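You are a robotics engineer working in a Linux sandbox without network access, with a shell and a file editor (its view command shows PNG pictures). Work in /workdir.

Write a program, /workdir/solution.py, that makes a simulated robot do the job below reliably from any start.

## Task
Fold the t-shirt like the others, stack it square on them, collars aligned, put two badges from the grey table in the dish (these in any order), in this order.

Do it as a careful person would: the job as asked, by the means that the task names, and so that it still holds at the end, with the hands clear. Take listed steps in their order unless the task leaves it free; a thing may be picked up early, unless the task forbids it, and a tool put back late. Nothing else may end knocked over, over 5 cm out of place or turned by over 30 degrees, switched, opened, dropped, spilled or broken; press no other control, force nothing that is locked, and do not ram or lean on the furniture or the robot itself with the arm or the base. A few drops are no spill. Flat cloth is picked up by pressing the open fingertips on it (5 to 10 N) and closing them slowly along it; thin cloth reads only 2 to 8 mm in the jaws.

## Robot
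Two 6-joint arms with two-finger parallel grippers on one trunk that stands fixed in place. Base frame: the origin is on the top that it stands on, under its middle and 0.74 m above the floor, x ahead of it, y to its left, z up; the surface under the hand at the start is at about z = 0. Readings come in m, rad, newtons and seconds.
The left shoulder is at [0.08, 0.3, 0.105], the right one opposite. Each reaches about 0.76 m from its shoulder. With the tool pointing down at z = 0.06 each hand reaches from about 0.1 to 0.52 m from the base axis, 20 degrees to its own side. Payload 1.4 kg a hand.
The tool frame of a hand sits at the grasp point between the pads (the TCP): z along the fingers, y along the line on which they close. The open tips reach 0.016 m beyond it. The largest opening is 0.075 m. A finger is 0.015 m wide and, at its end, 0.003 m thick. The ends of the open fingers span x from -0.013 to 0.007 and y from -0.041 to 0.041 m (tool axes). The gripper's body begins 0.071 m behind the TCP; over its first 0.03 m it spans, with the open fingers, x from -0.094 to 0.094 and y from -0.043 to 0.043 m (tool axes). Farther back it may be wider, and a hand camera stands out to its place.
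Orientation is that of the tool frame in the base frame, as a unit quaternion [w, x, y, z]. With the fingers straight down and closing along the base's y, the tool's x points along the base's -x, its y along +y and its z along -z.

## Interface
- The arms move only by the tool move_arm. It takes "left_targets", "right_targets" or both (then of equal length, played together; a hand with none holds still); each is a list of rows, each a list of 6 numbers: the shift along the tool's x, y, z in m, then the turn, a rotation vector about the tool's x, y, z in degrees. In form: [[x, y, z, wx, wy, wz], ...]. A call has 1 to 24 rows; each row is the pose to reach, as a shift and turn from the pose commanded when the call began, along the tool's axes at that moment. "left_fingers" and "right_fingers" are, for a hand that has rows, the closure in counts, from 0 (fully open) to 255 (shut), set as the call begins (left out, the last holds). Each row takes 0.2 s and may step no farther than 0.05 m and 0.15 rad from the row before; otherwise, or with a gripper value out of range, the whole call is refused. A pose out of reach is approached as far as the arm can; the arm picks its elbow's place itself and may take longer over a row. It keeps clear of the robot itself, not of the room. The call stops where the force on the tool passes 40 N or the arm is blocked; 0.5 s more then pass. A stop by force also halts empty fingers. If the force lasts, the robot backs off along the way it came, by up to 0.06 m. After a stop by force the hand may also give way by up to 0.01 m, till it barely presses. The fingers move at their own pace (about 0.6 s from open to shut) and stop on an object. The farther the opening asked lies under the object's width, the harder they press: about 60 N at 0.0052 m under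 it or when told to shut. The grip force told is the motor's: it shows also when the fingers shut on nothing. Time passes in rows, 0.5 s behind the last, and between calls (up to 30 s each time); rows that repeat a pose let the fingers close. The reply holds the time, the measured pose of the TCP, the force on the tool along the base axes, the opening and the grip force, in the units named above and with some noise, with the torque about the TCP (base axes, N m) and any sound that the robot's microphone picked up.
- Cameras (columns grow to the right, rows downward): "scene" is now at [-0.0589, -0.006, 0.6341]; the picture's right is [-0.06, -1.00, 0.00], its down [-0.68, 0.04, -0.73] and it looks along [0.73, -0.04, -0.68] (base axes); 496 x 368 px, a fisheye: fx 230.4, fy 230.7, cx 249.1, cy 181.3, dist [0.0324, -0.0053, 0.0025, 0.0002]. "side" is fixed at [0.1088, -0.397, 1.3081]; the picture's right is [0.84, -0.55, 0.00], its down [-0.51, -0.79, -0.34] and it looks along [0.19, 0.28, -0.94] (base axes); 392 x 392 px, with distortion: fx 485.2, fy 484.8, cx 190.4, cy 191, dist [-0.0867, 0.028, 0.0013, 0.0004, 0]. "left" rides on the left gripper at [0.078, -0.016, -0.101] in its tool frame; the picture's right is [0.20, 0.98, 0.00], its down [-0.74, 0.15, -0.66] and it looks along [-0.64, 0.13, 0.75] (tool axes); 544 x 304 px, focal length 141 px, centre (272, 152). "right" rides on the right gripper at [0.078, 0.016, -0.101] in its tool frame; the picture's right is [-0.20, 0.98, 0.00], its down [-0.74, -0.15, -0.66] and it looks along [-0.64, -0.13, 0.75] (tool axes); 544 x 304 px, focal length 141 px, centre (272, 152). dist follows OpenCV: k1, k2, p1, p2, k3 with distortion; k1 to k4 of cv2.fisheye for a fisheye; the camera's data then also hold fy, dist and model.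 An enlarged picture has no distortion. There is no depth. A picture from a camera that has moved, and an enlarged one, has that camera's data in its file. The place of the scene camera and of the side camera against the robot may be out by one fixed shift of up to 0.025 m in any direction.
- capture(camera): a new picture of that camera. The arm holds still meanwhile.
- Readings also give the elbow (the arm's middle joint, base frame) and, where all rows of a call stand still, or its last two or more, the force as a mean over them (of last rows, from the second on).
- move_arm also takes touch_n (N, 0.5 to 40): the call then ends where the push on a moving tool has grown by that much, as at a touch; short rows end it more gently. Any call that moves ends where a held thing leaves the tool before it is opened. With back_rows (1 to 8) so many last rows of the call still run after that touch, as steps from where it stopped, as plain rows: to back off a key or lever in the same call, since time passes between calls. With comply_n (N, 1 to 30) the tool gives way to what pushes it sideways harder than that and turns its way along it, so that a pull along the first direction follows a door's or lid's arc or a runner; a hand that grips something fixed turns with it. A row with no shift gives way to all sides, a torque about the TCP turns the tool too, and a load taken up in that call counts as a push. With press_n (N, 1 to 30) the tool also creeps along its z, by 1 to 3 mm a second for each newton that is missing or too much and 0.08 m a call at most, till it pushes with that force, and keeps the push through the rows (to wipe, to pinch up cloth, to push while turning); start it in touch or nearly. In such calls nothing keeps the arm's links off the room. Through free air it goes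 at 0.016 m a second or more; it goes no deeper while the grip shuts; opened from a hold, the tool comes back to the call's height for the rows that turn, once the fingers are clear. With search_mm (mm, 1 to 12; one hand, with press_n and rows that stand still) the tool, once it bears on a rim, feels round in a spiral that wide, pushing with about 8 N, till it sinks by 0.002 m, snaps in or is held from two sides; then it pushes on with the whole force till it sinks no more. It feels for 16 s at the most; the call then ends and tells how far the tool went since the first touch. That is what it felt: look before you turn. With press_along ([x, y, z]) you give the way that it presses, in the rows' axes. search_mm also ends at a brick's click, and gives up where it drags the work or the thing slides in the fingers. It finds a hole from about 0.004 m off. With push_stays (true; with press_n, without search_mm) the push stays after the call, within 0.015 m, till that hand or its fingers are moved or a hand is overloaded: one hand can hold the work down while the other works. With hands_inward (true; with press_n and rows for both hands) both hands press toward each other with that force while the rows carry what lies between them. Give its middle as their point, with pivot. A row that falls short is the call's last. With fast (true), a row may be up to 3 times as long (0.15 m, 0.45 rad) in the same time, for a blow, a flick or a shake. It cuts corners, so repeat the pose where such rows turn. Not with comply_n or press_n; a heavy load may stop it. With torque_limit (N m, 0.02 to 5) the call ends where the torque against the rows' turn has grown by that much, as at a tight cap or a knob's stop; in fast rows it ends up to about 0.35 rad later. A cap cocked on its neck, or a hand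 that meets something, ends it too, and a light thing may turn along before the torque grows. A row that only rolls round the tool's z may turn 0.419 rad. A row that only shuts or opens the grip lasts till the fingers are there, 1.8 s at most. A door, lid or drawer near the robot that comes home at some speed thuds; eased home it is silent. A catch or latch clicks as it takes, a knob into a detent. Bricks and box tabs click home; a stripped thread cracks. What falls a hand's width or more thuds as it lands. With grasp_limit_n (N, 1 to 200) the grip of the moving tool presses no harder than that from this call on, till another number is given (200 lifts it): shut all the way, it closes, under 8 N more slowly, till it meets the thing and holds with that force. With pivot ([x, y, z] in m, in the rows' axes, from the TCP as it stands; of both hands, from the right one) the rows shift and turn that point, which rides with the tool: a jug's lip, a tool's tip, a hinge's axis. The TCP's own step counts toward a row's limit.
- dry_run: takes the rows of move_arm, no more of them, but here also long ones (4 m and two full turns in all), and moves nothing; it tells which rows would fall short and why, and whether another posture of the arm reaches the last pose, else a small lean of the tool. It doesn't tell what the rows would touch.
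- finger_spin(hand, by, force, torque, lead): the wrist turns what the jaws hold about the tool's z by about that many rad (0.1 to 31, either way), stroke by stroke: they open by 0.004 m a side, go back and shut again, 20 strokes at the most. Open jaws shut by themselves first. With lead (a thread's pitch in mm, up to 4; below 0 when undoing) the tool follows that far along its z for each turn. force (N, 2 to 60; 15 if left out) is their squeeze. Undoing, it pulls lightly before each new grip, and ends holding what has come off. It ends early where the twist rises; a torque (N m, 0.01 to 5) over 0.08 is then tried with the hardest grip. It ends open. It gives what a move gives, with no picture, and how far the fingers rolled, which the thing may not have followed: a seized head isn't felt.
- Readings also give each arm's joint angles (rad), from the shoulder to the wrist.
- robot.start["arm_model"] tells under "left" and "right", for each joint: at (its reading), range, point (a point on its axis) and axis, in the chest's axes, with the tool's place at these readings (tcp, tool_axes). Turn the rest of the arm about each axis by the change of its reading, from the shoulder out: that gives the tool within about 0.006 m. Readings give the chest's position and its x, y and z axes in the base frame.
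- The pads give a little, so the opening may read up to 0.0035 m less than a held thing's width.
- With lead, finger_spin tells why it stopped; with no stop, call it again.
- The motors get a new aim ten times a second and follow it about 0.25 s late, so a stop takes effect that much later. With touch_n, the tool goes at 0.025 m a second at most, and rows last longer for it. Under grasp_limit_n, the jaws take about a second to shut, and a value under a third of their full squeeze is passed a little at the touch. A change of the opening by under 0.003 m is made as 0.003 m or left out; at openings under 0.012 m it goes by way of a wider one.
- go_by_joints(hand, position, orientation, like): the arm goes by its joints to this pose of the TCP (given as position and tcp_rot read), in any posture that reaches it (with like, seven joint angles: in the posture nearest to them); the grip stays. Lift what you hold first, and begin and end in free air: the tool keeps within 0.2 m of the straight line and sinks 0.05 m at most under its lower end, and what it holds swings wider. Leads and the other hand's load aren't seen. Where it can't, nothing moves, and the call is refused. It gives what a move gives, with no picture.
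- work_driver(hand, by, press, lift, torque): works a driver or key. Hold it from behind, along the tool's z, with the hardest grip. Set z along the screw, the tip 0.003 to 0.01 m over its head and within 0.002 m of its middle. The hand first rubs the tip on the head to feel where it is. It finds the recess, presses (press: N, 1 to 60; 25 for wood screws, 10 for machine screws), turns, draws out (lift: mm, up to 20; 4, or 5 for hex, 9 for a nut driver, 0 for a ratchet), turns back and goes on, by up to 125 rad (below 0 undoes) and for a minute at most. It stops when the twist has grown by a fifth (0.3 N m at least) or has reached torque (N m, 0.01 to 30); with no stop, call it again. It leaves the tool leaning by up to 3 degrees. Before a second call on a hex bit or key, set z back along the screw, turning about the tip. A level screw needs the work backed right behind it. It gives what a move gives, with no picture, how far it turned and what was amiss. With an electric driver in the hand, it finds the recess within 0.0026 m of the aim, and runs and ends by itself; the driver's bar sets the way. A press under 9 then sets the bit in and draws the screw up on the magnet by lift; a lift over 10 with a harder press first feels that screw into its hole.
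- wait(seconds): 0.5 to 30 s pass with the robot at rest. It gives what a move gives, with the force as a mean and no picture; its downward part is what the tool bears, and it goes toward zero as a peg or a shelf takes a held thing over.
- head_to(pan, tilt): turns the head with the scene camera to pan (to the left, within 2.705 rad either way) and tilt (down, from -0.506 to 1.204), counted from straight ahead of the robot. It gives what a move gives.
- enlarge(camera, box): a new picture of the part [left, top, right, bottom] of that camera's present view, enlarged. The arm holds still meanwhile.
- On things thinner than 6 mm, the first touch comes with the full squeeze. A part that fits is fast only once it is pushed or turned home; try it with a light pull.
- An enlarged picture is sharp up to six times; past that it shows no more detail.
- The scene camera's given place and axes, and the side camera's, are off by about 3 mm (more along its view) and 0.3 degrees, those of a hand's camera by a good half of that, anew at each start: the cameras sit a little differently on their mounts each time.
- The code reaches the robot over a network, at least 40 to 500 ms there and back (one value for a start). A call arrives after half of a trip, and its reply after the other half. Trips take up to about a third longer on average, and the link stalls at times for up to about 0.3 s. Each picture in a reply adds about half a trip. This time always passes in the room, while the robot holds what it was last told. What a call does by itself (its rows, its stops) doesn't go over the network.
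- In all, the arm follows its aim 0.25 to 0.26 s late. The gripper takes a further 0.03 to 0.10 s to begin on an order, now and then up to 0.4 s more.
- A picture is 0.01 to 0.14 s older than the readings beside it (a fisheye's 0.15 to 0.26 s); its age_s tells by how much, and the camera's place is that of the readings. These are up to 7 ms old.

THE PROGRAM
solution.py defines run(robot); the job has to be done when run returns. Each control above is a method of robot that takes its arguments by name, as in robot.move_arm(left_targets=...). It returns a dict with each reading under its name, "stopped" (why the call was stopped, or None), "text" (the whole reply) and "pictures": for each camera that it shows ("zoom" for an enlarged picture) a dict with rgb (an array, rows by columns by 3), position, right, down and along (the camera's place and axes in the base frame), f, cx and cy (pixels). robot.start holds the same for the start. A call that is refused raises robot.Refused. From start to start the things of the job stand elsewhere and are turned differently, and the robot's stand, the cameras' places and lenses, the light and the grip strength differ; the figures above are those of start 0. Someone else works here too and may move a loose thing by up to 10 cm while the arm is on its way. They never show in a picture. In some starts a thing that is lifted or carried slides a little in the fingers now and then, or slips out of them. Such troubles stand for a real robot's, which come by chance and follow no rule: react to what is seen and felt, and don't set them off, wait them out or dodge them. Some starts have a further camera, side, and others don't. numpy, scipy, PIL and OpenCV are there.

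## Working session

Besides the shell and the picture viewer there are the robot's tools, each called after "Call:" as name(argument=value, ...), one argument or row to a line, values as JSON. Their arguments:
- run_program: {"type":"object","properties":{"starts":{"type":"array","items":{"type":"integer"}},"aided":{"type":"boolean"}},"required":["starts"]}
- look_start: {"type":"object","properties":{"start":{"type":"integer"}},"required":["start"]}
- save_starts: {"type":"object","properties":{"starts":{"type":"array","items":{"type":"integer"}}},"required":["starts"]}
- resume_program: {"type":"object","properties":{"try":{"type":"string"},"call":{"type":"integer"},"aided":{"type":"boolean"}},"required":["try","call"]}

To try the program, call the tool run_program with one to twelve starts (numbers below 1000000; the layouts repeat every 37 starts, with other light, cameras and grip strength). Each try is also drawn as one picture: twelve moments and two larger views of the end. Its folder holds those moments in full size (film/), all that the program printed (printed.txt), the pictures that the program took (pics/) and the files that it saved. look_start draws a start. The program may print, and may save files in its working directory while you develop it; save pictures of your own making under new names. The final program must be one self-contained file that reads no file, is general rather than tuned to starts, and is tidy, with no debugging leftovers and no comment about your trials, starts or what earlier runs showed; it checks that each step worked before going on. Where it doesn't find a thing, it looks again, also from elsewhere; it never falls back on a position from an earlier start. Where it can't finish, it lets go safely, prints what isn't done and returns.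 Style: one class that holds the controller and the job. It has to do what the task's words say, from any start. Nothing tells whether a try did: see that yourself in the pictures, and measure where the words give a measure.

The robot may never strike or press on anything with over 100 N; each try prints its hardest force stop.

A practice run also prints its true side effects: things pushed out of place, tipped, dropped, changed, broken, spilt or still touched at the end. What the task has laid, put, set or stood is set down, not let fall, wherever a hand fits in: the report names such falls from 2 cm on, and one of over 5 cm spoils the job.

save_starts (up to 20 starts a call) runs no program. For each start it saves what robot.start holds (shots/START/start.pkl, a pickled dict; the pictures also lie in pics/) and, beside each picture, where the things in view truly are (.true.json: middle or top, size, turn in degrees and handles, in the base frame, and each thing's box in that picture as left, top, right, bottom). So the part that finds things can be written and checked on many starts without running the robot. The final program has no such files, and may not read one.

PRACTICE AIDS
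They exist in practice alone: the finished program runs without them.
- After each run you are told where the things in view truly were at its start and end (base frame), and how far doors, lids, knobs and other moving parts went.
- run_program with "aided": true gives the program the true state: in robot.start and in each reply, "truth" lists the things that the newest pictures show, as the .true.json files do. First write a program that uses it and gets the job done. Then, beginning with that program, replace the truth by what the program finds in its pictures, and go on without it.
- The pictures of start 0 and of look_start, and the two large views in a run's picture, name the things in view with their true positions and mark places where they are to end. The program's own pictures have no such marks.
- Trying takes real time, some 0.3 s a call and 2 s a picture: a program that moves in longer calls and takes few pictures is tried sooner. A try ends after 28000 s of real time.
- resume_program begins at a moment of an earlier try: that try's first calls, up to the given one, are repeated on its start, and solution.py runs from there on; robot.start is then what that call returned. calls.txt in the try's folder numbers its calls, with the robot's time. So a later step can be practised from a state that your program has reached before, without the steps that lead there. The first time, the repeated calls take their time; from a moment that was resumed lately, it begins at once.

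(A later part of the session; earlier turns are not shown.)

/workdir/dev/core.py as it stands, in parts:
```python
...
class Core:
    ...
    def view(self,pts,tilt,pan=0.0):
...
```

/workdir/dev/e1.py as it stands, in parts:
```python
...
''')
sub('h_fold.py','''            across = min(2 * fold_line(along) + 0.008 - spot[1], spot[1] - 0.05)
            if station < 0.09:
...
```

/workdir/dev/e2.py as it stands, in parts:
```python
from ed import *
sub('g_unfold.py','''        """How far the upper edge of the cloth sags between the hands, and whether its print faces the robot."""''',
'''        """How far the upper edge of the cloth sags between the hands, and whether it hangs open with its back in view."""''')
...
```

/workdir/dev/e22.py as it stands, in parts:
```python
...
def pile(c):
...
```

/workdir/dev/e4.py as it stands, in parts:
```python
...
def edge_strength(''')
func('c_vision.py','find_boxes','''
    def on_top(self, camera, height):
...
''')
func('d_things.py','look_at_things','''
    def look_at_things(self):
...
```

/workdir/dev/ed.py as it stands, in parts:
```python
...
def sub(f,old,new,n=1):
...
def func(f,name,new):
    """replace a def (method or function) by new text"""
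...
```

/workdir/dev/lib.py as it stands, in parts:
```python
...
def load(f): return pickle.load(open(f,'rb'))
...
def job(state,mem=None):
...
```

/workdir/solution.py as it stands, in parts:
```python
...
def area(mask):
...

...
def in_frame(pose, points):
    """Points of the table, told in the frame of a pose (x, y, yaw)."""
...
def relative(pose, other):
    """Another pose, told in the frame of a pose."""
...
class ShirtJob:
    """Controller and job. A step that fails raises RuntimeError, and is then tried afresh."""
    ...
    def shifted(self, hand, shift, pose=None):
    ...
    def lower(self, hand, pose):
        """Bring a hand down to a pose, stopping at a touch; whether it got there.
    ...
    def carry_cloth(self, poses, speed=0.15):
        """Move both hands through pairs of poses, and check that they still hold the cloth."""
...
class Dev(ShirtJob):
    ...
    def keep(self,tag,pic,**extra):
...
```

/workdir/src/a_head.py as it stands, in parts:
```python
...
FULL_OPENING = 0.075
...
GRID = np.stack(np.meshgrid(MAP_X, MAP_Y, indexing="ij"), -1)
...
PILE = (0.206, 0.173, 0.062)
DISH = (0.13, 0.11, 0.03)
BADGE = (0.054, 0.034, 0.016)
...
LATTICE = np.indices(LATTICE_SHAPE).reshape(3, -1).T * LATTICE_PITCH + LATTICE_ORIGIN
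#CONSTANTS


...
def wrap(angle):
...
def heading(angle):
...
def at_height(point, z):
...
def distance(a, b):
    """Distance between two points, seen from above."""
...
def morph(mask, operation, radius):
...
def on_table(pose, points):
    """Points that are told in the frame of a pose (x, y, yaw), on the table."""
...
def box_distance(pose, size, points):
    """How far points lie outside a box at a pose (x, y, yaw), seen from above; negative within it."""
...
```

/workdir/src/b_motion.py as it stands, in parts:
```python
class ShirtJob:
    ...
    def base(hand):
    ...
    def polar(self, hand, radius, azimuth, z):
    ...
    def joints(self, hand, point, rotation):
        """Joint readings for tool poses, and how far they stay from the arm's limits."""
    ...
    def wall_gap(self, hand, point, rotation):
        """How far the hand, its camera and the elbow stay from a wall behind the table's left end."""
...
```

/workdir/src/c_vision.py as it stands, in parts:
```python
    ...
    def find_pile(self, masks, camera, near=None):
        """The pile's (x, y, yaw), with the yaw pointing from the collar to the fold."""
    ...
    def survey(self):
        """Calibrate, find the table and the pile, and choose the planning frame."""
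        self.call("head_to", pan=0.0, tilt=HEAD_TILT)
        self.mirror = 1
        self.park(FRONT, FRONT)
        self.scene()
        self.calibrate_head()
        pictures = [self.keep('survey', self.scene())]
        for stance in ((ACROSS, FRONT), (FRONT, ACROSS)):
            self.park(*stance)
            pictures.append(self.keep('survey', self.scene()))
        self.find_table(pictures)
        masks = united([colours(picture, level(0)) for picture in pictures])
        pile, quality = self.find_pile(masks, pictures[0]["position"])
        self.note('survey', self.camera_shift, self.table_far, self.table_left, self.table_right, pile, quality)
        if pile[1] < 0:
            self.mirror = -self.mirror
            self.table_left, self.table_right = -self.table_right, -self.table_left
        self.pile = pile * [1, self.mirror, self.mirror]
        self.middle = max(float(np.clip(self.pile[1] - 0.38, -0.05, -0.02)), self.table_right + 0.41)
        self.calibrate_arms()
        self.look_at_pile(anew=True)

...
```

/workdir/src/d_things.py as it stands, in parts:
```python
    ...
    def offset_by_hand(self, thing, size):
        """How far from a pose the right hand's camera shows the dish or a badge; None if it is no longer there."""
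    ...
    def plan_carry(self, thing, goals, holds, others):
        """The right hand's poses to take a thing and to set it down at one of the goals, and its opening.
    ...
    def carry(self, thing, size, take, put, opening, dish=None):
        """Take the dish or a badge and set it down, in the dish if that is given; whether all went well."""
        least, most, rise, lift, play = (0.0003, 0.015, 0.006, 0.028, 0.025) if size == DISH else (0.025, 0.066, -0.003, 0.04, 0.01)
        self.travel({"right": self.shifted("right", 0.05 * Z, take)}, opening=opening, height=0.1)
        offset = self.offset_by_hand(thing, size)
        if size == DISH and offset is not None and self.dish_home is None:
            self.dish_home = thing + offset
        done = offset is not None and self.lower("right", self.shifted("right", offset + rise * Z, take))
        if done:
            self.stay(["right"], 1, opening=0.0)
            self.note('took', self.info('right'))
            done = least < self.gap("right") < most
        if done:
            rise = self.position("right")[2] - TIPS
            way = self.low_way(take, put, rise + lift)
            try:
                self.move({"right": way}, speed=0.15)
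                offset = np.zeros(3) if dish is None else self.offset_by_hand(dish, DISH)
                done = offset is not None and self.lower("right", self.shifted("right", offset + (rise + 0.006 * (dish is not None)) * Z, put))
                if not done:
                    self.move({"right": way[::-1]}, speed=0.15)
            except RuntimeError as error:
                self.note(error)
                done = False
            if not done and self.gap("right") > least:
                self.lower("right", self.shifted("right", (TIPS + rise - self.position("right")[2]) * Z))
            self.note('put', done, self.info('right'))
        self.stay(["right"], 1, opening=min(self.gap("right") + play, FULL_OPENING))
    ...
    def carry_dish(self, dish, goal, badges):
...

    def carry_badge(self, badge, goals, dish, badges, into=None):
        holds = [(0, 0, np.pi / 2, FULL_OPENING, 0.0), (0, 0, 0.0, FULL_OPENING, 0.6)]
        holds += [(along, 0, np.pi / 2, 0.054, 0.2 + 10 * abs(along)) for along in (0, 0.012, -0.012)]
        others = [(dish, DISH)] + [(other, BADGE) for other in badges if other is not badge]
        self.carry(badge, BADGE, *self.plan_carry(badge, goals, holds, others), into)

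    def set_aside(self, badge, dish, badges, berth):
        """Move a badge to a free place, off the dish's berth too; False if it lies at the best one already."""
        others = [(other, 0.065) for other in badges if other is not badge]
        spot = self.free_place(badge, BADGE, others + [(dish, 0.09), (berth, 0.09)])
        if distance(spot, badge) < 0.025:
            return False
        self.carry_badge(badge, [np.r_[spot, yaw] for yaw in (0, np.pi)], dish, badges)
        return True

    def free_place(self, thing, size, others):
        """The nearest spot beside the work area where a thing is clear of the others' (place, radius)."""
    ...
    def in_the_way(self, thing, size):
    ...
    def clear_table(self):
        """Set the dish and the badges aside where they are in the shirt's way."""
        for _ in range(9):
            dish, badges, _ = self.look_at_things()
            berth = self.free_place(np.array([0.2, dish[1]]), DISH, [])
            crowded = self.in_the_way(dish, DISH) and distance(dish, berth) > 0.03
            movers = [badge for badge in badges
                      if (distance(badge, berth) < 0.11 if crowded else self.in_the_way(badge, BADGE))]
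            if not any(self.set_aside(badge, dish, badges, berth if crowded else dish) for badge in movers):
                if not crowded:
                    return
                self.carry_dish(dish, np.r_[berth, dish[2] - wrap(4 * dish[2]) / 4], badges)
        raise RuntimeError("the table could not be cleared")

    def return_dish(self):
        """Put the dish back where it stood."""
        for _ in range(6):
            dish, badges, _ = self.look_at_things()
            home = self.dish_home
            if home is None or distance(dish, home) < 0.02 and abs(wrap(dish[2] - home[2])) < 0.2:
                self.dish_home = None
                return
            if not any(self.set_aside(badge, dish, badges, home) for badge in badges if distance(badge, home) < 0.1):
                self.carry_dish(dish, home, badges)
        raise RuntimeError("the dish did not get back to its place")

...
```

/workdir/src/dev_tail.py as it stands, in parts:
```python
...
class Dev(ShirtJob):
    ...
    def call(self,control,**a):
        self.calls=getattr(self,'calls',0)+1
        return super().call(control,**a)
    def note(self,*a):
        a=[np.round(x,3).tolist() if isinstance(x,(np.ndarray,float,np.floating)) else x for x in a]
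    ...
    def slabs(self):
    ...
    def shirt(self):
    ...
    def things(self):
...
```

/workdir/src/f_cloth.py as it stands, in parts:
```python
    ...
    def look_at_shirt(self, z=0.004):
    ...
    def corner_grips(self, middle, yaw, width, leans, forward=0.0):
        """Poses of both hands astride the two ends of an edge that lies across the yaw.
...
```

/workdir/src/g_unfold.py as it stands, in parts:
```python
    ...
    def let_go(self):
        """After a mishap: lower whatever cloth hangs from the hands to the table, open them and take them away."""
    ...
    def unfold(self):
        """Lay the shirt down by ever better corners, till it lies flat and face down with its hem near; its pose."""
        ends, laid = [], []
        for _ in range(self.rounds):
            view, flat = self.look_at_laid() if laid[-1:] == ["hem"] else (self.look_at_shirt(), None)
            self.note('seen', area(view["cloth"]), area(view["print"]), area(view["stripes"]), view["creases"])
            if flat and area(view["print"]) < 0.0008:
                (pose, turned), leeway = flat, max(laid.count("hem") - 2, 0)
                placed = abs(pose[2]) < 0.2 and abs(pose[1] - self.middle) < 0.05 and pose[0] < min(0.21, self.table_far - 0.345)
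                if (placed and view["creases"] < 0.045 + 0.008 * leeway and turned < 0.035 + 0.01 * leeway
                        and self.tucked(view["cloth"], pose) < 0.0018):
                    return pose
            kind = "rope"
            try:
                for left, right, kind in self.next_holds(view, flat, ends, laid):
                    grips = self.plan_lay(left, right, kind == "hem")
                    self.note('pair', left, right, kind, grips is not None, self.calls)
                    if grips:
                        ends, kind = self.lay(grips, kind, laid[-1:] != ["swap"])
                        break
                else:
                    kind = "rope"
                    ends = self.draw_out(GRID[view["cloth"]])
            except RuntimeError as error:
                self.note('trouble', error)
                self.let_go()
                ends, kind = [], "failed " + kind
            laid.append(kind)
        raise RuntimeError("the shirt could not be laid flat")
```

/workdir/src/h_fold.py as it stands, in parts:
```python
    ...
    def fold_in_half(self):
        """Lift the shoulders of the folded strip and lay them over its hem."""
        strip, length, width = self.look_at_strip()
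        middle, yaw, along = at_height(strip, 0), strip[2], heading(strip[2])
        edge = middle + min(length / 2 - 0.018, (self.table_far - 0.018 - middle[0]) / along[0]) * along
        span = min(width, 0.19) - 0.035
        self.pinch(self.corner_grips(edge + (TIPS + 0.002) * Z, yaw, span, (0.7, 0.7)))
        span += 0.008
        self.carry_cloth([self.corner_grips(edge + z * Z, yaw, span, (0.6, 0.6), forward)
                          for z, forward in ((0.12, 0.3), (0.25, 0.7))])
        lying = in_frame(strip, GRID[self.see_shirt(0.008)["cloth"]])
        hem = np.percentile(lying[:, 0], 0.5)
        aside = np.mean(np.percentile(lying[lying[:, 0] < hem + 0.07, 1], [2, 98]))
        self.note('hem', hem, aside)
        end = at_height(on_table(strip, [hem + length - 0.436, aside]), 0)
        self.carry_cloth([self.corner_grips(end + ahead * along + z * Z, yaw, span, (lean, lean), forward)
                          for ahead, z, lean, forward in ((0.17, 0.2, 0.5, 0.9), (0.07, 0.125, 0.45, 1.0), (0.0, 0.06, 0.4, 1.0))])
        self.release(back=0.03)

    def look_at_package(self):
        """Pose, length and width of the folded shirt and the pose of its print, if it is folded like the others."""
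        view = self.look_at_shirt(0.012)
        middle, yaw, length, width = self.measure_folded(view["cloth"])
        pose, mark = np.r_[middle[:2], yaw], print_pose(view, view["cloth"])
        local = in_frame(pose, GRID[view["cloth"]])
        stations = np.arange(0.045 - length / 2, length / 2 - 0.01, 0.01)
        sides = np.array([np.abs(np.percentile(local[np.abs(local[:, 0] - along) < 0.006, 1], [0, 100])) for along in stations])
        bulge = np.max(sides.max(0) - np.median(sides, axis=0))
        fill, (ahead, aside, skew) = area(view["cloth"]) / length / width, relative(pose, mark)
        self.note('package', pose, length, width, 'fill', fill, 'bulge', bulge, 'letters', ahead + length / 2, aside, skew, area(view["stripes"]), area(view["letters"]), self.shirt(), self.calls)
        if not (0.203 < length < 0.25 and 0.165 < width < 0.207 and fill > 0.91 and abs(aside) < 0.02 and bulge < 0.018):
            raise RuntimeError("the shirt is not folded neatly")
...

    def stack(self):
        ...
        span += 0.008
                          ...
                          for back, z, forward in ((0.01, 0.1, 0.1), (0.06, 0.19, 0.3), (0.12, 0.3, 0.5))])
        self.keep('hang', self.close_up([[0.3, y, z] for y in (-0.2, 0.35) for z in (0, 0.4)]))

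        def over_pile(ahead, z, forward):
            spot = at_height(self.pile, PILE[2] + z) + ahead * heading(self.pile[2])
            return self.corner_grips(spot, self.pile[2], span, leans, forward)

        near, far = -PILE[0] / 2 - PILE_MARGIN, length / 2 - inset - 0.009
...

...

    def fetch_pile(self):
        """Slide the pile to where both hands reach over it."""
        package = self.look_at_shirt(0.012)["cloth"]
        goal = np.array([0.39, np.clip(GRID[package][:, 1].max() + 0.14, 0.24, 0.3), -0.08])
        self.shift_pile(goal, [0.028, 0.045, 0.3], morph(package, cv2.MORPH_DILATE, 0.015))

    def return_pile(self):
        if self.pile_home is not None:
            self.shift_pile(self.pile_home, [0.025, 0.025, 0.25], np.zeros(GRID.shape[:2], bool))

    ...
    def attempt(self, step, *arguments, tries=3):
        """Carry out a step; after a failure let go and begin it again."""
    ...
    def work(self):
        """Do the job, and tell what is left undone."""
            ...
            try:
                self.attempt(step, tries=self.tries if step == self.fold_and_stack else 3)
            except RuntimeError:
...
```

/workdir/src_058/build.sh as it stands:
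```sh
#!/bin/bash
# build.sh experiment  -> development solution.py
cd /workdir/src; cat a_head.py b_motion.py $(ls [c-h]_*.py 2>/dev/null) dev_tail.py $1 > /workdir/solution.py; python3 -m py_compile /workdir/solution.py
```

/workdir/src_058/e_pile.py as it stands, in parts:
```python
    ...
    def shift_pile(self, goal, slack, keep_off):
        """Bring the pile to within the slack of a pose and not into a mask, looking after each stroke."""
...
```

```bash
cd /workdir/dev; cat lib.py | head -50; cat ed.py; for f in ../runs/06[123]_start*/log.txt; do head -1 $f | awk -v f=$f '{print f, $0}' | sed 's/.*_start//; s/\/log.txt.*survey//' ; done | awk '{print $1,$5,$6,$7,$8,$9,$10}' | sort -k3 -n | tr -d '[],' | awk '{tl=($6<0)?-$4:$3; print $1, "far",$2,"left",tl,"pile",$5,$6,$7}' | sort -k5 -n | head -14
```

```text
import sys,pickle,glob,os,numpy as np,cv2,importlib.util
sp=importlib.util.spec_from_file_location('sol','/workdir/solution.py');S=importlib.util.module_from_spec(sp);sp.loader.exec_module(S)
def load(f): return pickle.load(open(f,'rb'))
def show(ims,cols,out='a',q=88):
    ims=[np.clip(i,0,255).astype(np.uint8) for i in ims];H=max(i.shape[0] for i in ims);W=max(i.shape[1] for i in ims)
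    ims=[np.pad(i,((0,H-i.shape[0]),(0,W-i.shape[1]),(0,0))) for i in ims]
    while len(ims)%cols: ims.append(ims[0]*0)
    cv2.imwrite('/workdir/v/%s.jpg'%out,np.vstack([np.hstack(ims[i:i+cols]) for i in range(0,len(ims),cols)])[:,:,::-1],[1,q])
def label(im,t):
    im=np.ascontiguousarray(np.clip(im,0,255).astype(np.uint8));cv2.putText(im,str(t),(3,13),0,0.45,(255,255,255));return im
def job(state,mem=None):
    class R: start=state;Refused=KeyError
    c=S.ShirtJob(R);c.note=lambda *a:None;c.keep=lambda t,p,**k:p
    if mem: c.__dict__.update(mem)
    return c
import re
def sub(f,old,new,n=1):
    s=open('/workdir/src/'+f).read();assert old in s,(f,old[:60]);open('/workdir/src/'+f,'w').write(s.replace(old,new) if n==0 else s.replace(old,new,n))
def func(f,name,new):
    """replace a def (method or function) by new text"""
    s=open('/workdir/src/'+f).read()
    m=re.search(r'^( *)(@staticmethod\n *)?def %s\(.*?(?=^\1(?:def |@)|\Z)'%name,s,re.S|re.M);assert m,name
    old=m.group(0);tail=old[len(old.rstrip('\n')):]
    open('/workdir/src/'+f,'w').write(s[:m.start()]+(new.strip('\n')+tail if new else '')+s[m.end():])
34 far 0.548 left 0.436 pile 0.266 0.235 0.025
27 far 0.596 left 0.484 pile 0.279 0.16 0.591
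12 far 0.592 left 0.486 pile 0.311 0.254 0.289
2 far 0.596 left 0.486 pile 0.384 0.146 -0.175
20 far 0.494 left 0.488 pile 0.296 0.211 6.302
33 far 0.592 left 0.49 pile 0.307 0.248 0.465
19 far 0.548 left 0.536 pile 0.334 0.222 5.966
6 far 0.544 left 0.536 pile 0.318 0.254 0.425
29 far 0.594 left 0.586 pile 0.284 0.27 -0.483
0 far 0.596 left 0.682 pile 0.349 0.476 6.223
3 far 0.594 left 0.682 pile 0.281 0.432 6.504
18 far 0.496 left 0.686 pile 0.295 0.319 -0.347
36 far 0.596 left 0.686 pile 0.29 0.479 5.884
16 far 0.526 left 0.708 pile 0.294 0.448 5.511
```

```bash
cd /workdir/dev; cat > w3.py <<'E'
from lib import *
f=sorted(glob.glob('../runs/063_start34/k*hang.pkl'))[-1]
pic,state,mem,_=load(f);c=job(state,mem);print(f,c.pile,c.table_left)
def gaps(pile,leans,span=0.162):
    out=[]
    near=-S.PILE[0]/2-S.PILE_MARGIN
    for ahead,z,fw in((near-0.015,0.24,0.5),(near-0.015,0.19,0.4),(near+0.06,0.155,0.3),(near+0.14,0.095,0.1),(0.088,0.032,0)):
        spot=S.at_height(pile,S.PILE[2]+z)+ahead*S.heading(pile[2])
        g=c.corner_grips(spot,pile[2],span,leans,fw)
        out.append(round(float(c.wall_gap('left',*g['left'])),3))
    return out
for pile in([0.399,0.252,0.179],[0.39,0.24,-0.08],[0.39,0.22,0.0],[0.39,0.22,0.2],[0.39,0.22,-0.3]):
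    for leans in((0.2,0.7),(0.0,0.7)):
        print(pile,leans,gaps(np.array(pile),leans))
E
python3 w3.py; grep -hE "stacked " ../runs/06[123]_start{34,27,12,2,20,33,19,6}/log.txt 2>/dev/null| cut -c1-90
```

```text
../runs/063_start34/k69_hang.pkl [0.39860052 0.25187362 0.17933901] 0.4359999999999996
[0.399, 0.252, 0.179] (0.2, 0.7) [0.018, 0.016, 0.001, -0.016, -0.028]
[0.399, 0.252, 0.179] (0.0, 0.7) [0.027, 0.036, 0.02, 0.003, -0.01]
[0.39, 0.24, -0.08] (0.2, 0.7) [-0.015, -0.015, -0.009, -0.002, 0.004]
[0.39, 0.24, -0.08] (0.0, 0.7) [0.003, 0.002, 0.009, 0.017, 0.023]
[0.39, 0.22, 0.0] (0.2, 0.7) [0.017, 0.017, 0.016, 0.016, 0.016]
[0.39, 0.22, 0.0] (0.0, 0.7) [0.032, 0.035, 0.035, 0.035, 0.035]
[0.39, 0.22, 0.2] (0.2, 0.7) [0.02, 0.04, 0.036, 0.017, 0.003]
[0.39, 0.22, 0.2] (0.0, 0.7) [-0.008, 0.02, 0.055, 0.035, 0.021]
[0.39, 0.22, -0.3] (0.2, 0.7) [-0.025, -0.024, 0.001, 0.03, 0.05]
[0.39, 0.22, -0.3] (0.0, 0.7) [-0.009, -0.007, 0.017, 0.047, 0.068]
[  507| 2260|322] stacked 0.0 [-0.008, -0.007, -0.038] [0.396, 0.246, 0.059] [(0.384, 0.24
[  539| 2515|342] unstacked [(0.384, 0.245, 0.03), (0.385, 0.244, 0.03), (0.395, 0.245, 0.
[  423| 1827|263] stacked 2.92 [-0.01, 0.001, -0.159] [0.383, 0.23, 0.164] [(0.373, 0.228,
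[  451| 1998|283] unstacked [(0.373, 0.228, 0.14), (0.373, 0.226, 0.14), (0.384, 0.23, 0.1
[  471| 3254|284] stacked 0.0 [-0.006, 0.006, 0.032] [0.383, 0.244, 0.199] [(0.378, 0.241,
[  424| 2786|258] stacked 0.0 [-0.01, 0.005, 0.06] [0.387, 0.237, 0.155] [(0.372, 0.233, 0
[  371| 1511|244] stacked 0.0 [-0.011, 0.005, 0.001] [0.382, 0.268, 0.037] [(0.379, 0.268,
[  686| 2525|413] stacked 0.0 [-0.006, 0.005, -0.095] [0.398, 0.236, -0.157] [(0.386, 0.24
[  500| 3625|312] stacked 0.0 [-0.009, 0.007, -0.021] [0.406, 0.264, 0.018] [(0.396, 0.261
```

```bash
cd /workdir/dev; cat > w4.py <<'E'
from lib import *
import re,itertools
# layouts from logs: first 'things' line and survey
L={}
for f in sorted(glob.glob('../runs/06[123]_start*/log.txt')):
    s=open(f).read();m=re.search(r'things (\[[^\]]*\]) (\[\[.*?\]\])',s);sv=re.search(r'survey \[.*?\] (\S+) (\S+) (\S+) \[(.*?)\]',s)
    if not m: continue
    pile=eval(sv.group(4));far,l,r=map(float,sv.group(1,2,3))
    if pile[1]<0: l,r=-r,-l
    L[int(f.split('start')[1].split('/')[0])]=(np.array(eval(m.group(1))),np.array(eval(m.group(2))),far,l,r,abs(pile[1]))
print(len(L))
pic,state,mem,_=load(sorted(glob.glob('../runs/063_start34/k*hang.pkl'))[-1]);c=job(state,mem)
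c.feasible=lambda paths: all(c.joints(h,*p)[1]>0.03 for h in paths for p in paths[h])
c.carry=lambda *a,**k:True
rng=np.random.default_rng(0);n=bad=bad2=0
for k,(dish,badges,far,l,r,py) in L.items():
    c.table_far,c.table_left,c.table_right=far,l,r;c.middle=max(np.clip(py-0.38,-0.05,-0.02),r+0.41)
    for b in badges:
        for t in range(3):
            bb=b.copy();d=dish.copy()
            if t: bb[:2]+=0.07*S.heading(rng.uniform(0,6.3))[:2];bb[2]=rng.uniform(0,3.14)
            if bb[0]>far-0.03 or S.distance(bb,d)<0.11: continue
            n+=1
            spot=S.on_table(d,[0.026*rng.choice([-1,1]),0])
            try: c.carry_badge(bb,[np.r_[spot,d[2]+y] for y in(np.pi/2,-np.pi/2)],d,[bb])
            except RuntimeError: bad+=1;print('put',k,t,bb.round(2),d.round(2),round(S.distance(bb,c.base('right')),2),round(S.distance(d,c.base('right')),2))
            if c.in_the_way(bb,S.BADGE):
                try: c.set_aside(bb,d,[bb],d)
                except RuntimeError: bad2+=1;print('aside',k,t,bb.round(2),round(S.distance(bb,c.base('right')),2))
print(n,bad,bad2)
E
time python3 w4.py
```

```text
34
put 23 0 [ 0.43 -0.03  1.5 ] [ 0.21 -0.24  1.14] 0.46 0.16
put 31 1 [ 0.1  -0.23  2.47] [ 0.24 -0.1   0.31] 0.08 0.27
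aside 31 1 [ 0.1  -0.23  2.47] 0.08
put 36 2 [ 0.21 -0.29  2.86] [ 0.51 -0.14 -1.36] 0.15 0.48
put 7 2 [ 0.08 -0.22  0.28] [ 0.4  -0.05 -0.54] 0.08 0.42
aside 7 2 [ 0.08 -0.22  0.28] 0.08
put 12 1 [ 0.47 -0.71  1.53] [ 0.08 -0.56  0.91] 0.58 0.26
put 26 1 [ 0.16 -0.22  2.87] [ 0.48 -0.26  0.82] 0.13 0.42
179 6 2
real	0m38.467s
user	0m37.392s
sys	0m0.110s
```

```bash
cd /workdir; cp -r src src_063; cd dev; cat > ed64.py <<'E'
from ed import *
func('d_things.py','carry_badge','''
    def carry_badge(self, badge, goals, dish, badges, into=None):
        """Take a badge to one of the goals or, if no one hold does for both ends, to where it is easy to take anew."""
        holds = [(0, 0, np.pi / 2, FULL_OPENING, 0.0), (0, 0, 0.0, FULL_OPENING, 0.6)]
        holds += [(along, 0, np.pi / 2, 0.054, 0.2 + 10 * abs(along)) for along in (0, 0.012, -0.012)]
        others = [(dish, DISH)] + [(other, BADGE) for other in badges if other is not badge]
        try:
            plan = self.plan_carry(badge, goals, holds, others)
        except RuntimeError:
            spot = self.free_place(self.polar("right", 0.32, 0.0, 0.0), BADGE, [(pose, size[0] / 2 + 0.035) for pose, size in others])
            plan, into = self.plan_carry(badge, [np.r_[spot, eighth * np.pi / 4] for eighth in range(8)], holds, others), None
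        self.carry(badge, BADGE, *plan, into)
''')
sub('d_things.py','others + [(dish, 0.09), (berth, 0.09)]','others + [(dish, 0.095), (berth, 0.095)]')
sub('d_things.py','''            berth = self.free_place(np.array([0.2, dish[1]]), DISH, [])
''','''            berth = np.r_[self.free_place(np.array([0.2, dish[1]]), DISH, []), dish[2] - wrap(4 * dish[2]) / 4]
''')
sub('d_things.py','(distance(badge, berth) < 0.11 if crowded','(box_distance(berth, DISH, badge) < 0.045 if crowded')
sub('d_things.py','self.carry_dish(dish, np.r_[berth, dish[2] - wrap(4 * dish[2]) / 4], badges)','self.carry_dish(dish, berth, badges)')
sub('d_things.py','''            if not any(self.set_aside(badge, dish, badges, home) for badge in badges if distance(badge, home) < 0.1):
''','''            movers = [badge for badge in badges if box_distance(home, DISH, badge) < 0.045]
            if not any(self.set_aside(badge, dish, badges, home) for badge in movers):
''')
sub('h_fold.py','''            return self.corner_grips(spot, self.pile[2], span, leans, forward)
''','''            choices = [self.corner_grips(spot, self.pile[2], span, (share * leans[0], leans[1]), forward) for share in (1, 0.5, 0)]
            return max(choices, key=lambda grips: min(self.wall_gap("left", *grips["left"]), 0.005))
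''')
func('h_fold.py','fetch_pile','''
    def fetch_pile(self):
        """Slide the pile to where both hands reach over it, and more exactly where the wall leaves little room."""
        package = self.look_at_shirt(0.012)["cloth"]
        goal, slack = np.array([0.39, np.clip(GRID[package][:, 1].max() + 0.14, 0.24, 0.3), -0.08]), [0.028, 0.045, 0.3]
        if goal[1] > self.table_left - 0.235:
            goal[1:], slack = (self.table_left - 0.235, 0.0), [0.028, 0.035, 0.25]
        self.shift_pile(goal, slack, morph(package, cv2.MORPH_DILATE, 0.015))
''')
sub('dev_tail.py','''        return super().call(control,**a)
''','''        r=super().call(control,**a)
        if r.get('stopped') and control!='dry_run': self.note('STOPPED',control,{k:v for k,v in a.items() if 'targets' not in k},r['stopped'])
        return r
''')
E
python3 ed64.py; cd ../src; cat > x1.py <<'E'
def run(robot):
    c=Dev(robot);c.rounds=24;c.tries=3
    c.work();c.note("done",c.things(),c.slabs(),c.shirt())
E
./build.sh x1.py; cd ../dev; cat > w3.py <<'E'
from lib import *
import itertools
f=sorted(glob.glob('../runs/063_start34/k*hang.pkl'))[-1]
pic,state,mem,_=load(f);c=job(state,mem)
def gaps(pile,span=0.162):
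    out=[]
    near=-S.PILE[0]/2-S.PILE_MARGIN
    for ahead,z,fw in((near-0.015,0.24,0.5),(near-0.015,0.19,0.4),(near+0.06,0.155,0.3),(near+0.14,0.095,0.1),(0.088,0.032,0)):
        spot=S.at_height(pile,S.PILE[2]+z)+ahead*S.heading(pile[2])
        out.append([float(c.wall_gap('left',*c.corner_grips(spot,pile[2],span,(l,0.7),fw)['left'])) for l in(0.2,0.1,0)])
    out=np.array(out);return out[:,0].min().round(3),out.max(1).min().round(3)
for tl,goal,slack in((0.436,[0.39,0.201,0],[0.028,0.035,0.25]),(0.484,[0.39,0.24,-0.08],[0.028,0.045,0.3]),(0.484,[0.39,0.249,0],[0.028,0.035,0.25])):
    c.table_left=tl
    print(tl,[ (round(a,1),*map(float,gaps(np.array(goal)+np.array(slack)*[0,np.cos(a),np.sin(a)]))) for a in np.arange(-1.6,1.7,0.4)])
E
python3 w3.py; python3 w4.py
```

```text
0.436 [(np.float64(-1.6), 0.001, 0.016), (np.float64(-1.2), -0.01, 0.005), (np.float64(-0.8), -0.014, 0.002), (np.float64(-0.4), -0.011, 0.006), (np.float64(-0.0), 0.0, 0.019), (np.float64(0.4), -0.004, 0.014), (np.float64(0.8), -0.002, 0.016), (np.float64(1.2), 0.007, 0.01), (np.float64(1.6), 0.007, 0.007)]
0.484 [(np.float64(-1.6), -0.004, 0.009), (np.float64(-1.2), -0.017, -0.006), (np.float64(-0.8), -0.023, -0.012), (np.float64(-0.4), -0.02, -0.008), (np.float64(-0.0), -0.008, 0.006), (np.float64(0.4), -0.0, 0.018), (np.float64(0.8), 0.003, 0.021), (np.float64(1.2), 0.014, 0.032), (np.float64(1.6), 0.031, 0.049)]
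0.484 [(np.float64(-1.6), 0.003, 0.018), (np.float64(-1.2), -0.007, 0.007), (np.float64(-0.8), -0.011, 0.003), (np.float64(-0.4), -0.007, 0.007), (np.float64(-0.0), 0.0, 0.019), (np.float64(0.4), -0.004, 0.014), (np.float64(0.8), -0.002, 0.016), (np.float64(1.2), 0.007, 0.025), (np.float64(1.6), 0.02, 0.038)]
34
put 31 1 [ 0.1  -0.23  2.47] [ 0.24 -0.1   0.31] 0.08 0.27
aside 31 1 [ 0.1  -0.23  2.47] 0.08
put 7 2 [ 0.08 -0.22  0.28] [ 0.4  -0.05 -0.54] 0.08 0.42
aside 7 2 [ 0.08 -0.22  0.28] 0.08
put 12 1 [ 0.47 -0.71  1.53] [ 0.08 -0.56  0.91] 0.58 0.26
179 3 2
```

```bash
cd /workdir/dev; cat > ed65.py <<'E'
from ed import *
sub('h_fold.py','''        if goal[1] > self.table_left - 0.235:
            goal[1:], slack = (self.table_left - 0.235, 0.0), [0.028, 0.035, 0.25]
''','''        if goal[1] > self.table_left - 0.255:
            goal[1:], slack = (min(goal[1], self.table_left - 0.235), 0.0), [0.028, 0.035, 0.25]
''')
sub('a_head.py','#CONSTANTS\n','''
MOST_LAYS = 24                  # how often the shirt is lifted and laid down before one try at unfolding it is given up
''')
sub('g_unfold.py','range(self.rounds)','range(MOST_LAYS)')
sub('h_fold.py','self.attempt(step, tries=self.tries if step == self.fold_and_stack else 3)','self.attempt(step)')
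E
python3 ed65.py; cd ../src; cat > x1.py <<'E'
def run(robot):
    c=Dev(robot)
    c.work();c.note("done",c.things(),c.slabs(),c.shirt())
E
cat > final.py <<'E'
"""sources without their notes -> /workdir/solution.py"""
import glob,re,ast
s=''.join(open(f).read() for f in sorted(glob.glob('/workdir/src/[a-h]_*.py')))
lines=[l for l in s.split('\n') if not re.match(r'\s*self\.(note|keep)\(',l)]
s='\n'.join(lines)
while 'self.keep(' in s:
    tree=ast.parse(s);L=s.split('\n')
    n=next(n for n in ast.walk(tree) if isinstance(n,ast.Call) and isinstance(n.func,ast.Attribute) and n.func.attr=='keep')
    assert n.lineno==n.end_lineno
    l=L[n.lineno-1];a=n.args[1];L[n.lineno-1]=l[:n.col_offset]+l[a.col_offset:a.end_col_offset]+l[n.end_col_offset:]
    s='\n'.join(L)
L=s.split('\n')
for n in ast.walk(ast.parse(s)):
    if isinstance(n,ast.ExceptHandler) and n.name and not any(isinstance(m,ast.Name) and m.id==n.name for m in ast.walk(n)):
        L[n.lineno-1]=L[n.lineno-1].replace(' as '+n.name,'')
s='\n'.join(L).rstrip('\n')+'\n\n\ndef run(robot):\n    ShirtJob(robot).work()\n'
s=re.sub(r'([^\n])\n\nclass ',r'\1\n\n\nclass ',s)
open('/workdir/solution.py','w').write(s)
E
python3 final.py; cd ..; python3 -m py_compile solution.py; wc solution.py; python3 -m pyflakes solution.py 2>&1 | head; python3 - <<'E'
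import ast,re
s=open('/workdir/solution.py').read();t=ast.parse(s)
names=[n.name for n in ast.walk(t) if isinstance(n,ast.FunctionDef)]+[x.id for n in t.body if isinstance(n,ast.Assign) for y in n.targets for x in ast.walk(y) if isinstance(x,ast.Name)]
print('unused',[n for n in names if len(re.findall(r'\b%s\b'%n,s))<2])
for f in ast.walk(t):
    if isinstance(f,ast.FunctionDef):
        st={n.id for n in ast.walk(f) if isinstance(n,ast.Name) and isinstance(n.ctx,ast.Store)}|{a.arg for a in f.args.args}
        ld={n.id for n in ast.walk(f) if isinstance(n,ast.Name) and isinstance(n.ctx,ast.Load)}
        if st-ld-{'_'}: print(f.name,st-ld-{'_'})
print('long',[i+1 for i,l in enumerate(s.split('\n')) if len(l)>130])
print([a for a in set(re.findall(r'self\.(\w+)',s)) if a not in names and not re.search(r'self\.%s\b[^\n]*= '%a,s)])
print("'" , [l for l in s.split('\n') if re.search(r"[(\[ ]'\w",l)])
E
```

```text
  1880  12555 104178 solution.py
python3.13: No module named pyflakes
unused ['run', '__init__']
survey {'quality'}
look_at_package {'ahead', 'skew'}
long [1003, 1018, 1043, 1746, 1775]
[]
' []
```

```bash
cd /workdir/dev; cat > ed66.py <<'E'
from ed import *
sub('c_vision.py','''        pile, quality = self.find_pile(masks, pictures[0]["position"])
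        self.note('survey', self.camera_shift, self.table_far, self.table_left, self.table_right, pile, quality)''','''        pile = self.find_pile(masks, pictures[0]["position"])[0]
        self.note('survey', self.camera_shift, self.table_far, self.table_left, self.table_right, pile)''')
sub('h_fold.py','''fill, (ahead, aside, skew) = area(view["cloth"]) / length / width, relative(pose, mark)''','''fill, aside = area(view["cloth"]) / length / width, in_frame(pose, mark)[1]''')
sub('h_fold.py',"'letters', ahead + length / 2, aside, skew,","'letters', relative(pose, mark),")
sub('d_things.py','''            spot = self.free_place(self.polar("right", 0.32, 0.0, 0.0), BADGE, [(pose, size[0] / 2 + 0.035) for pose, size in others])
            plan, into = self.plan_carry(badge, [np.r_[spot, eighth * np.pi / 4] for eighth in range(8)], holds, others), None
''','''            taken = [(pose, size[0] / 2 + 0.035) for pose, size in others]
            spot = self.free_place(self.polar("right", 0.32, 0.0, 0.0), BADGE, taken)
            goals = [np.r_[spot, yaw] for yaw in np.arange(8) * np.pi / 4]
            plan, into = self.plan_carry(badge, goals, holds, others), None
''')
sub('d_things.py','''        least, most, rise, lift, play = (0.0003, 0.015, 0.006, 0.028, 0.025) if size == DISH else (0.025, 0.066, -0.003, 0.04, 0.01)
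''','''        least, most = (0.0003, 0.015) if size == DISH else (0.025, 0.066)
        rise, lift, play = (0.006, 0.028, 0.025) if size == DISH else (-0.003, 0.04, 0.01)
''')
sub('d_things.py','''                offset = np.zeros(3) if dish is None else self.offset_by_hand(dish, DISH)
                done = offset is not None and self.lower("right", self.shifted("right", offset + (rise + 0.006 * (dish is not None)) * Z, put))
''','''                offset, floor = (np.zeros(3), 0.0) if dish is None else (self.offset_by_hand(dish, DISH), 0.006)
                done = offset is not None and self.lower("right", self.shifted("right", offset + (rise + floor) * Z, put))
''')
sub('h_fold.py','''        self.carry_cloth([self.corner_grips(end + ahead * along + z * Z, yaw, span, (lean, lean), forward)
                          for ahead, z, lean, forward in ((0.17, 0.2, 0.5, 0.9), (0.07, 0.125, 0.45, 1.0), (0.0, 0.06, 0.4, 1.0))])
''','''        descent = (0.17, 0.2, 0.5, 0.9), (0.07, 0.125, 0.45, 1.0), (0.0, 0.06, 0.4, 1.0)
        self.carry_cloth([self.corner_grips(end + ahead * along + z * Z, yaw, span, (lean, lean), forward)
                          for ahead, z, lean, forward in descent])
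''')
sub('h_fold.py','''            choices = [self.corner_grips(spot, self.pile[2], span, (share * leans[0], leans[1]), forward) for share in (1, 0.5, 0)]
''','''            choices = [self.corner_grips(spot, self.pile[2], span, np.multiply(leans, [share, 1]), forward)
                       for share in (1.0, 0.5, 0.0)]
''')
E
python3 ed66.py; cd ..; python3 src/final.py; python3 -m py_compile solution.py; awk 'length>130' solution.py; cat > dev/names.py <<'E'
import symtable,builtins,importlib.util
s=open('/workdir/solution.py').read();top=symtable.symtable(s,'s','exec');G={x.get_name() for x in top.get_symbols() if x.is_assigned() or x.is_imported() or x.is_namespace()}|set(dir(builtins))
def walk(t):
    for x in t.get_symbols():
        if x.is_global() and x.is_referenced() and x.get_name() not in G: print('undefined',t.get_name(),x.get_name())
    for c in t.get_children(): walk(c)
walk(top);print('names ok')
E
python3 dev/names.py; grep -n "note\|keep(" solution.py; sed -n 1,8p solution.py; tail -48 solution.py
```

```text
names ok
"""Fold a t-shirt, stack it on the pile of folded ones and put two badges in the dish.

All planning is done in a frame in which the pile lies on the robot's left; where it lies on
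the right, readings, pictures and commands are mirrored on their way in and out.
"""
import contextlib
import itertools


    def rest(self):
        self.park(RAISED, RAISED)

    def attempt(self, step, *arguments, tries=3):
        """Carry out a step; after a failure let go and begin it again."""
        for remaining in reversed(range(tries)):
            try:
                return step(*arguments)
            except RuntimeError as error:
                print(f"{step.__name__}: {error}")
                self.let_go()
                if not remaining:
                    raise

    def fold_and_stack(self):
        if self.stacked:
            self.attempt(self.unstack)
        self.attempt(self.make_room)
        self.attempt(self.clear_table)
        pose = self.unfold()
        self.attempt(self.fold_sides, pose)
        self.attempt(self.pull_strip)
        self.attempt(self.fold_in_half, tries=2)
        self.look_at_package()
        self.attempt(self.fetch_pile)
        self.check_stack(self.attempt(self.stack, tries=2))

    def work(self):
        """Do the job, and tell what is left undone."""
        try:
            self.attempt(self.survey)
        except RuntimeError:
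            print("Nothing is done: the table and the pile were not found.")
            return
        for step, undone in ((self.fold_and_stack, "the shirt is not folded and stacked"),
                             (self.return_pile, "the pile is not back in its place"),
                             (self.return_dish, "the dish is not back in its place"),
                             (self.put_badges, "the two badges are not in the dish"),
                             (self.rest, "the hands are not back at rest")):
            try:
                self.attempt(step)
            except RuntimeError:
                print(f"Not done: {undone}.")


def run(robot):
    ShirtJob(robot).work()
```

```bash
cd /workdir/dev; cat > ed67.py <<'E'
from ed import *
sub('a_head.py','''is given up
''','''is given up
# What a step raises when it fails, or when a part of the shirt that it measures is missing from the picture.
MISHAPS = (RuntimeError, ValueError, IndexError)
''')
sub('h_fold.py','''            except RuntimeError as error:
                print(f"{step''','''            except MISHAPS as error:
                print(f"{step''')
sub('h_fold.py','''        except RuntimeError:
            print("Nothing''','''        except MISHAPS:
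            print("Nothing''')
sub('h_fold.py','''            except RuntimeError:
                print(f"Not done''','''            except MISHAPS:
                print(f"Not done''')
sub('g_unfold.py','''            except RuntimeError as error:
                self.note('trouble', error)
                self.let_go()
                ends, kind''','''            except MISHAPS as error:
                self.note('trouble', error)
                self.let_go()
                ends, kind''')
E
python3 ed67.py; cd ..; python3 src/final.py; python3 dev/names.py; cp solution.py final_064.py; ls runs | sed 's/.*start//' | sort -nu | tr '\n' ' '; python3 -c "
print([l+37*k for l,k in zip((34,4,26,32,9,11,13,16,12,20,21,0),range(3,15))])"; df -h /workdir | tail -1
```

```text
names ok
0 1 2 3 4 5 6 7 8 9 10 11 12 13 14 15 16 17 18 19 20 21 22 23 24 25 26 27 28 29 30 31 32 33 34 35 36 73 110 147 [145, 152, 211, 254, 268, 307, 346, 386, 419, 464, 502, 518]
/dev/vda        252G   16G   66G  19% /
```

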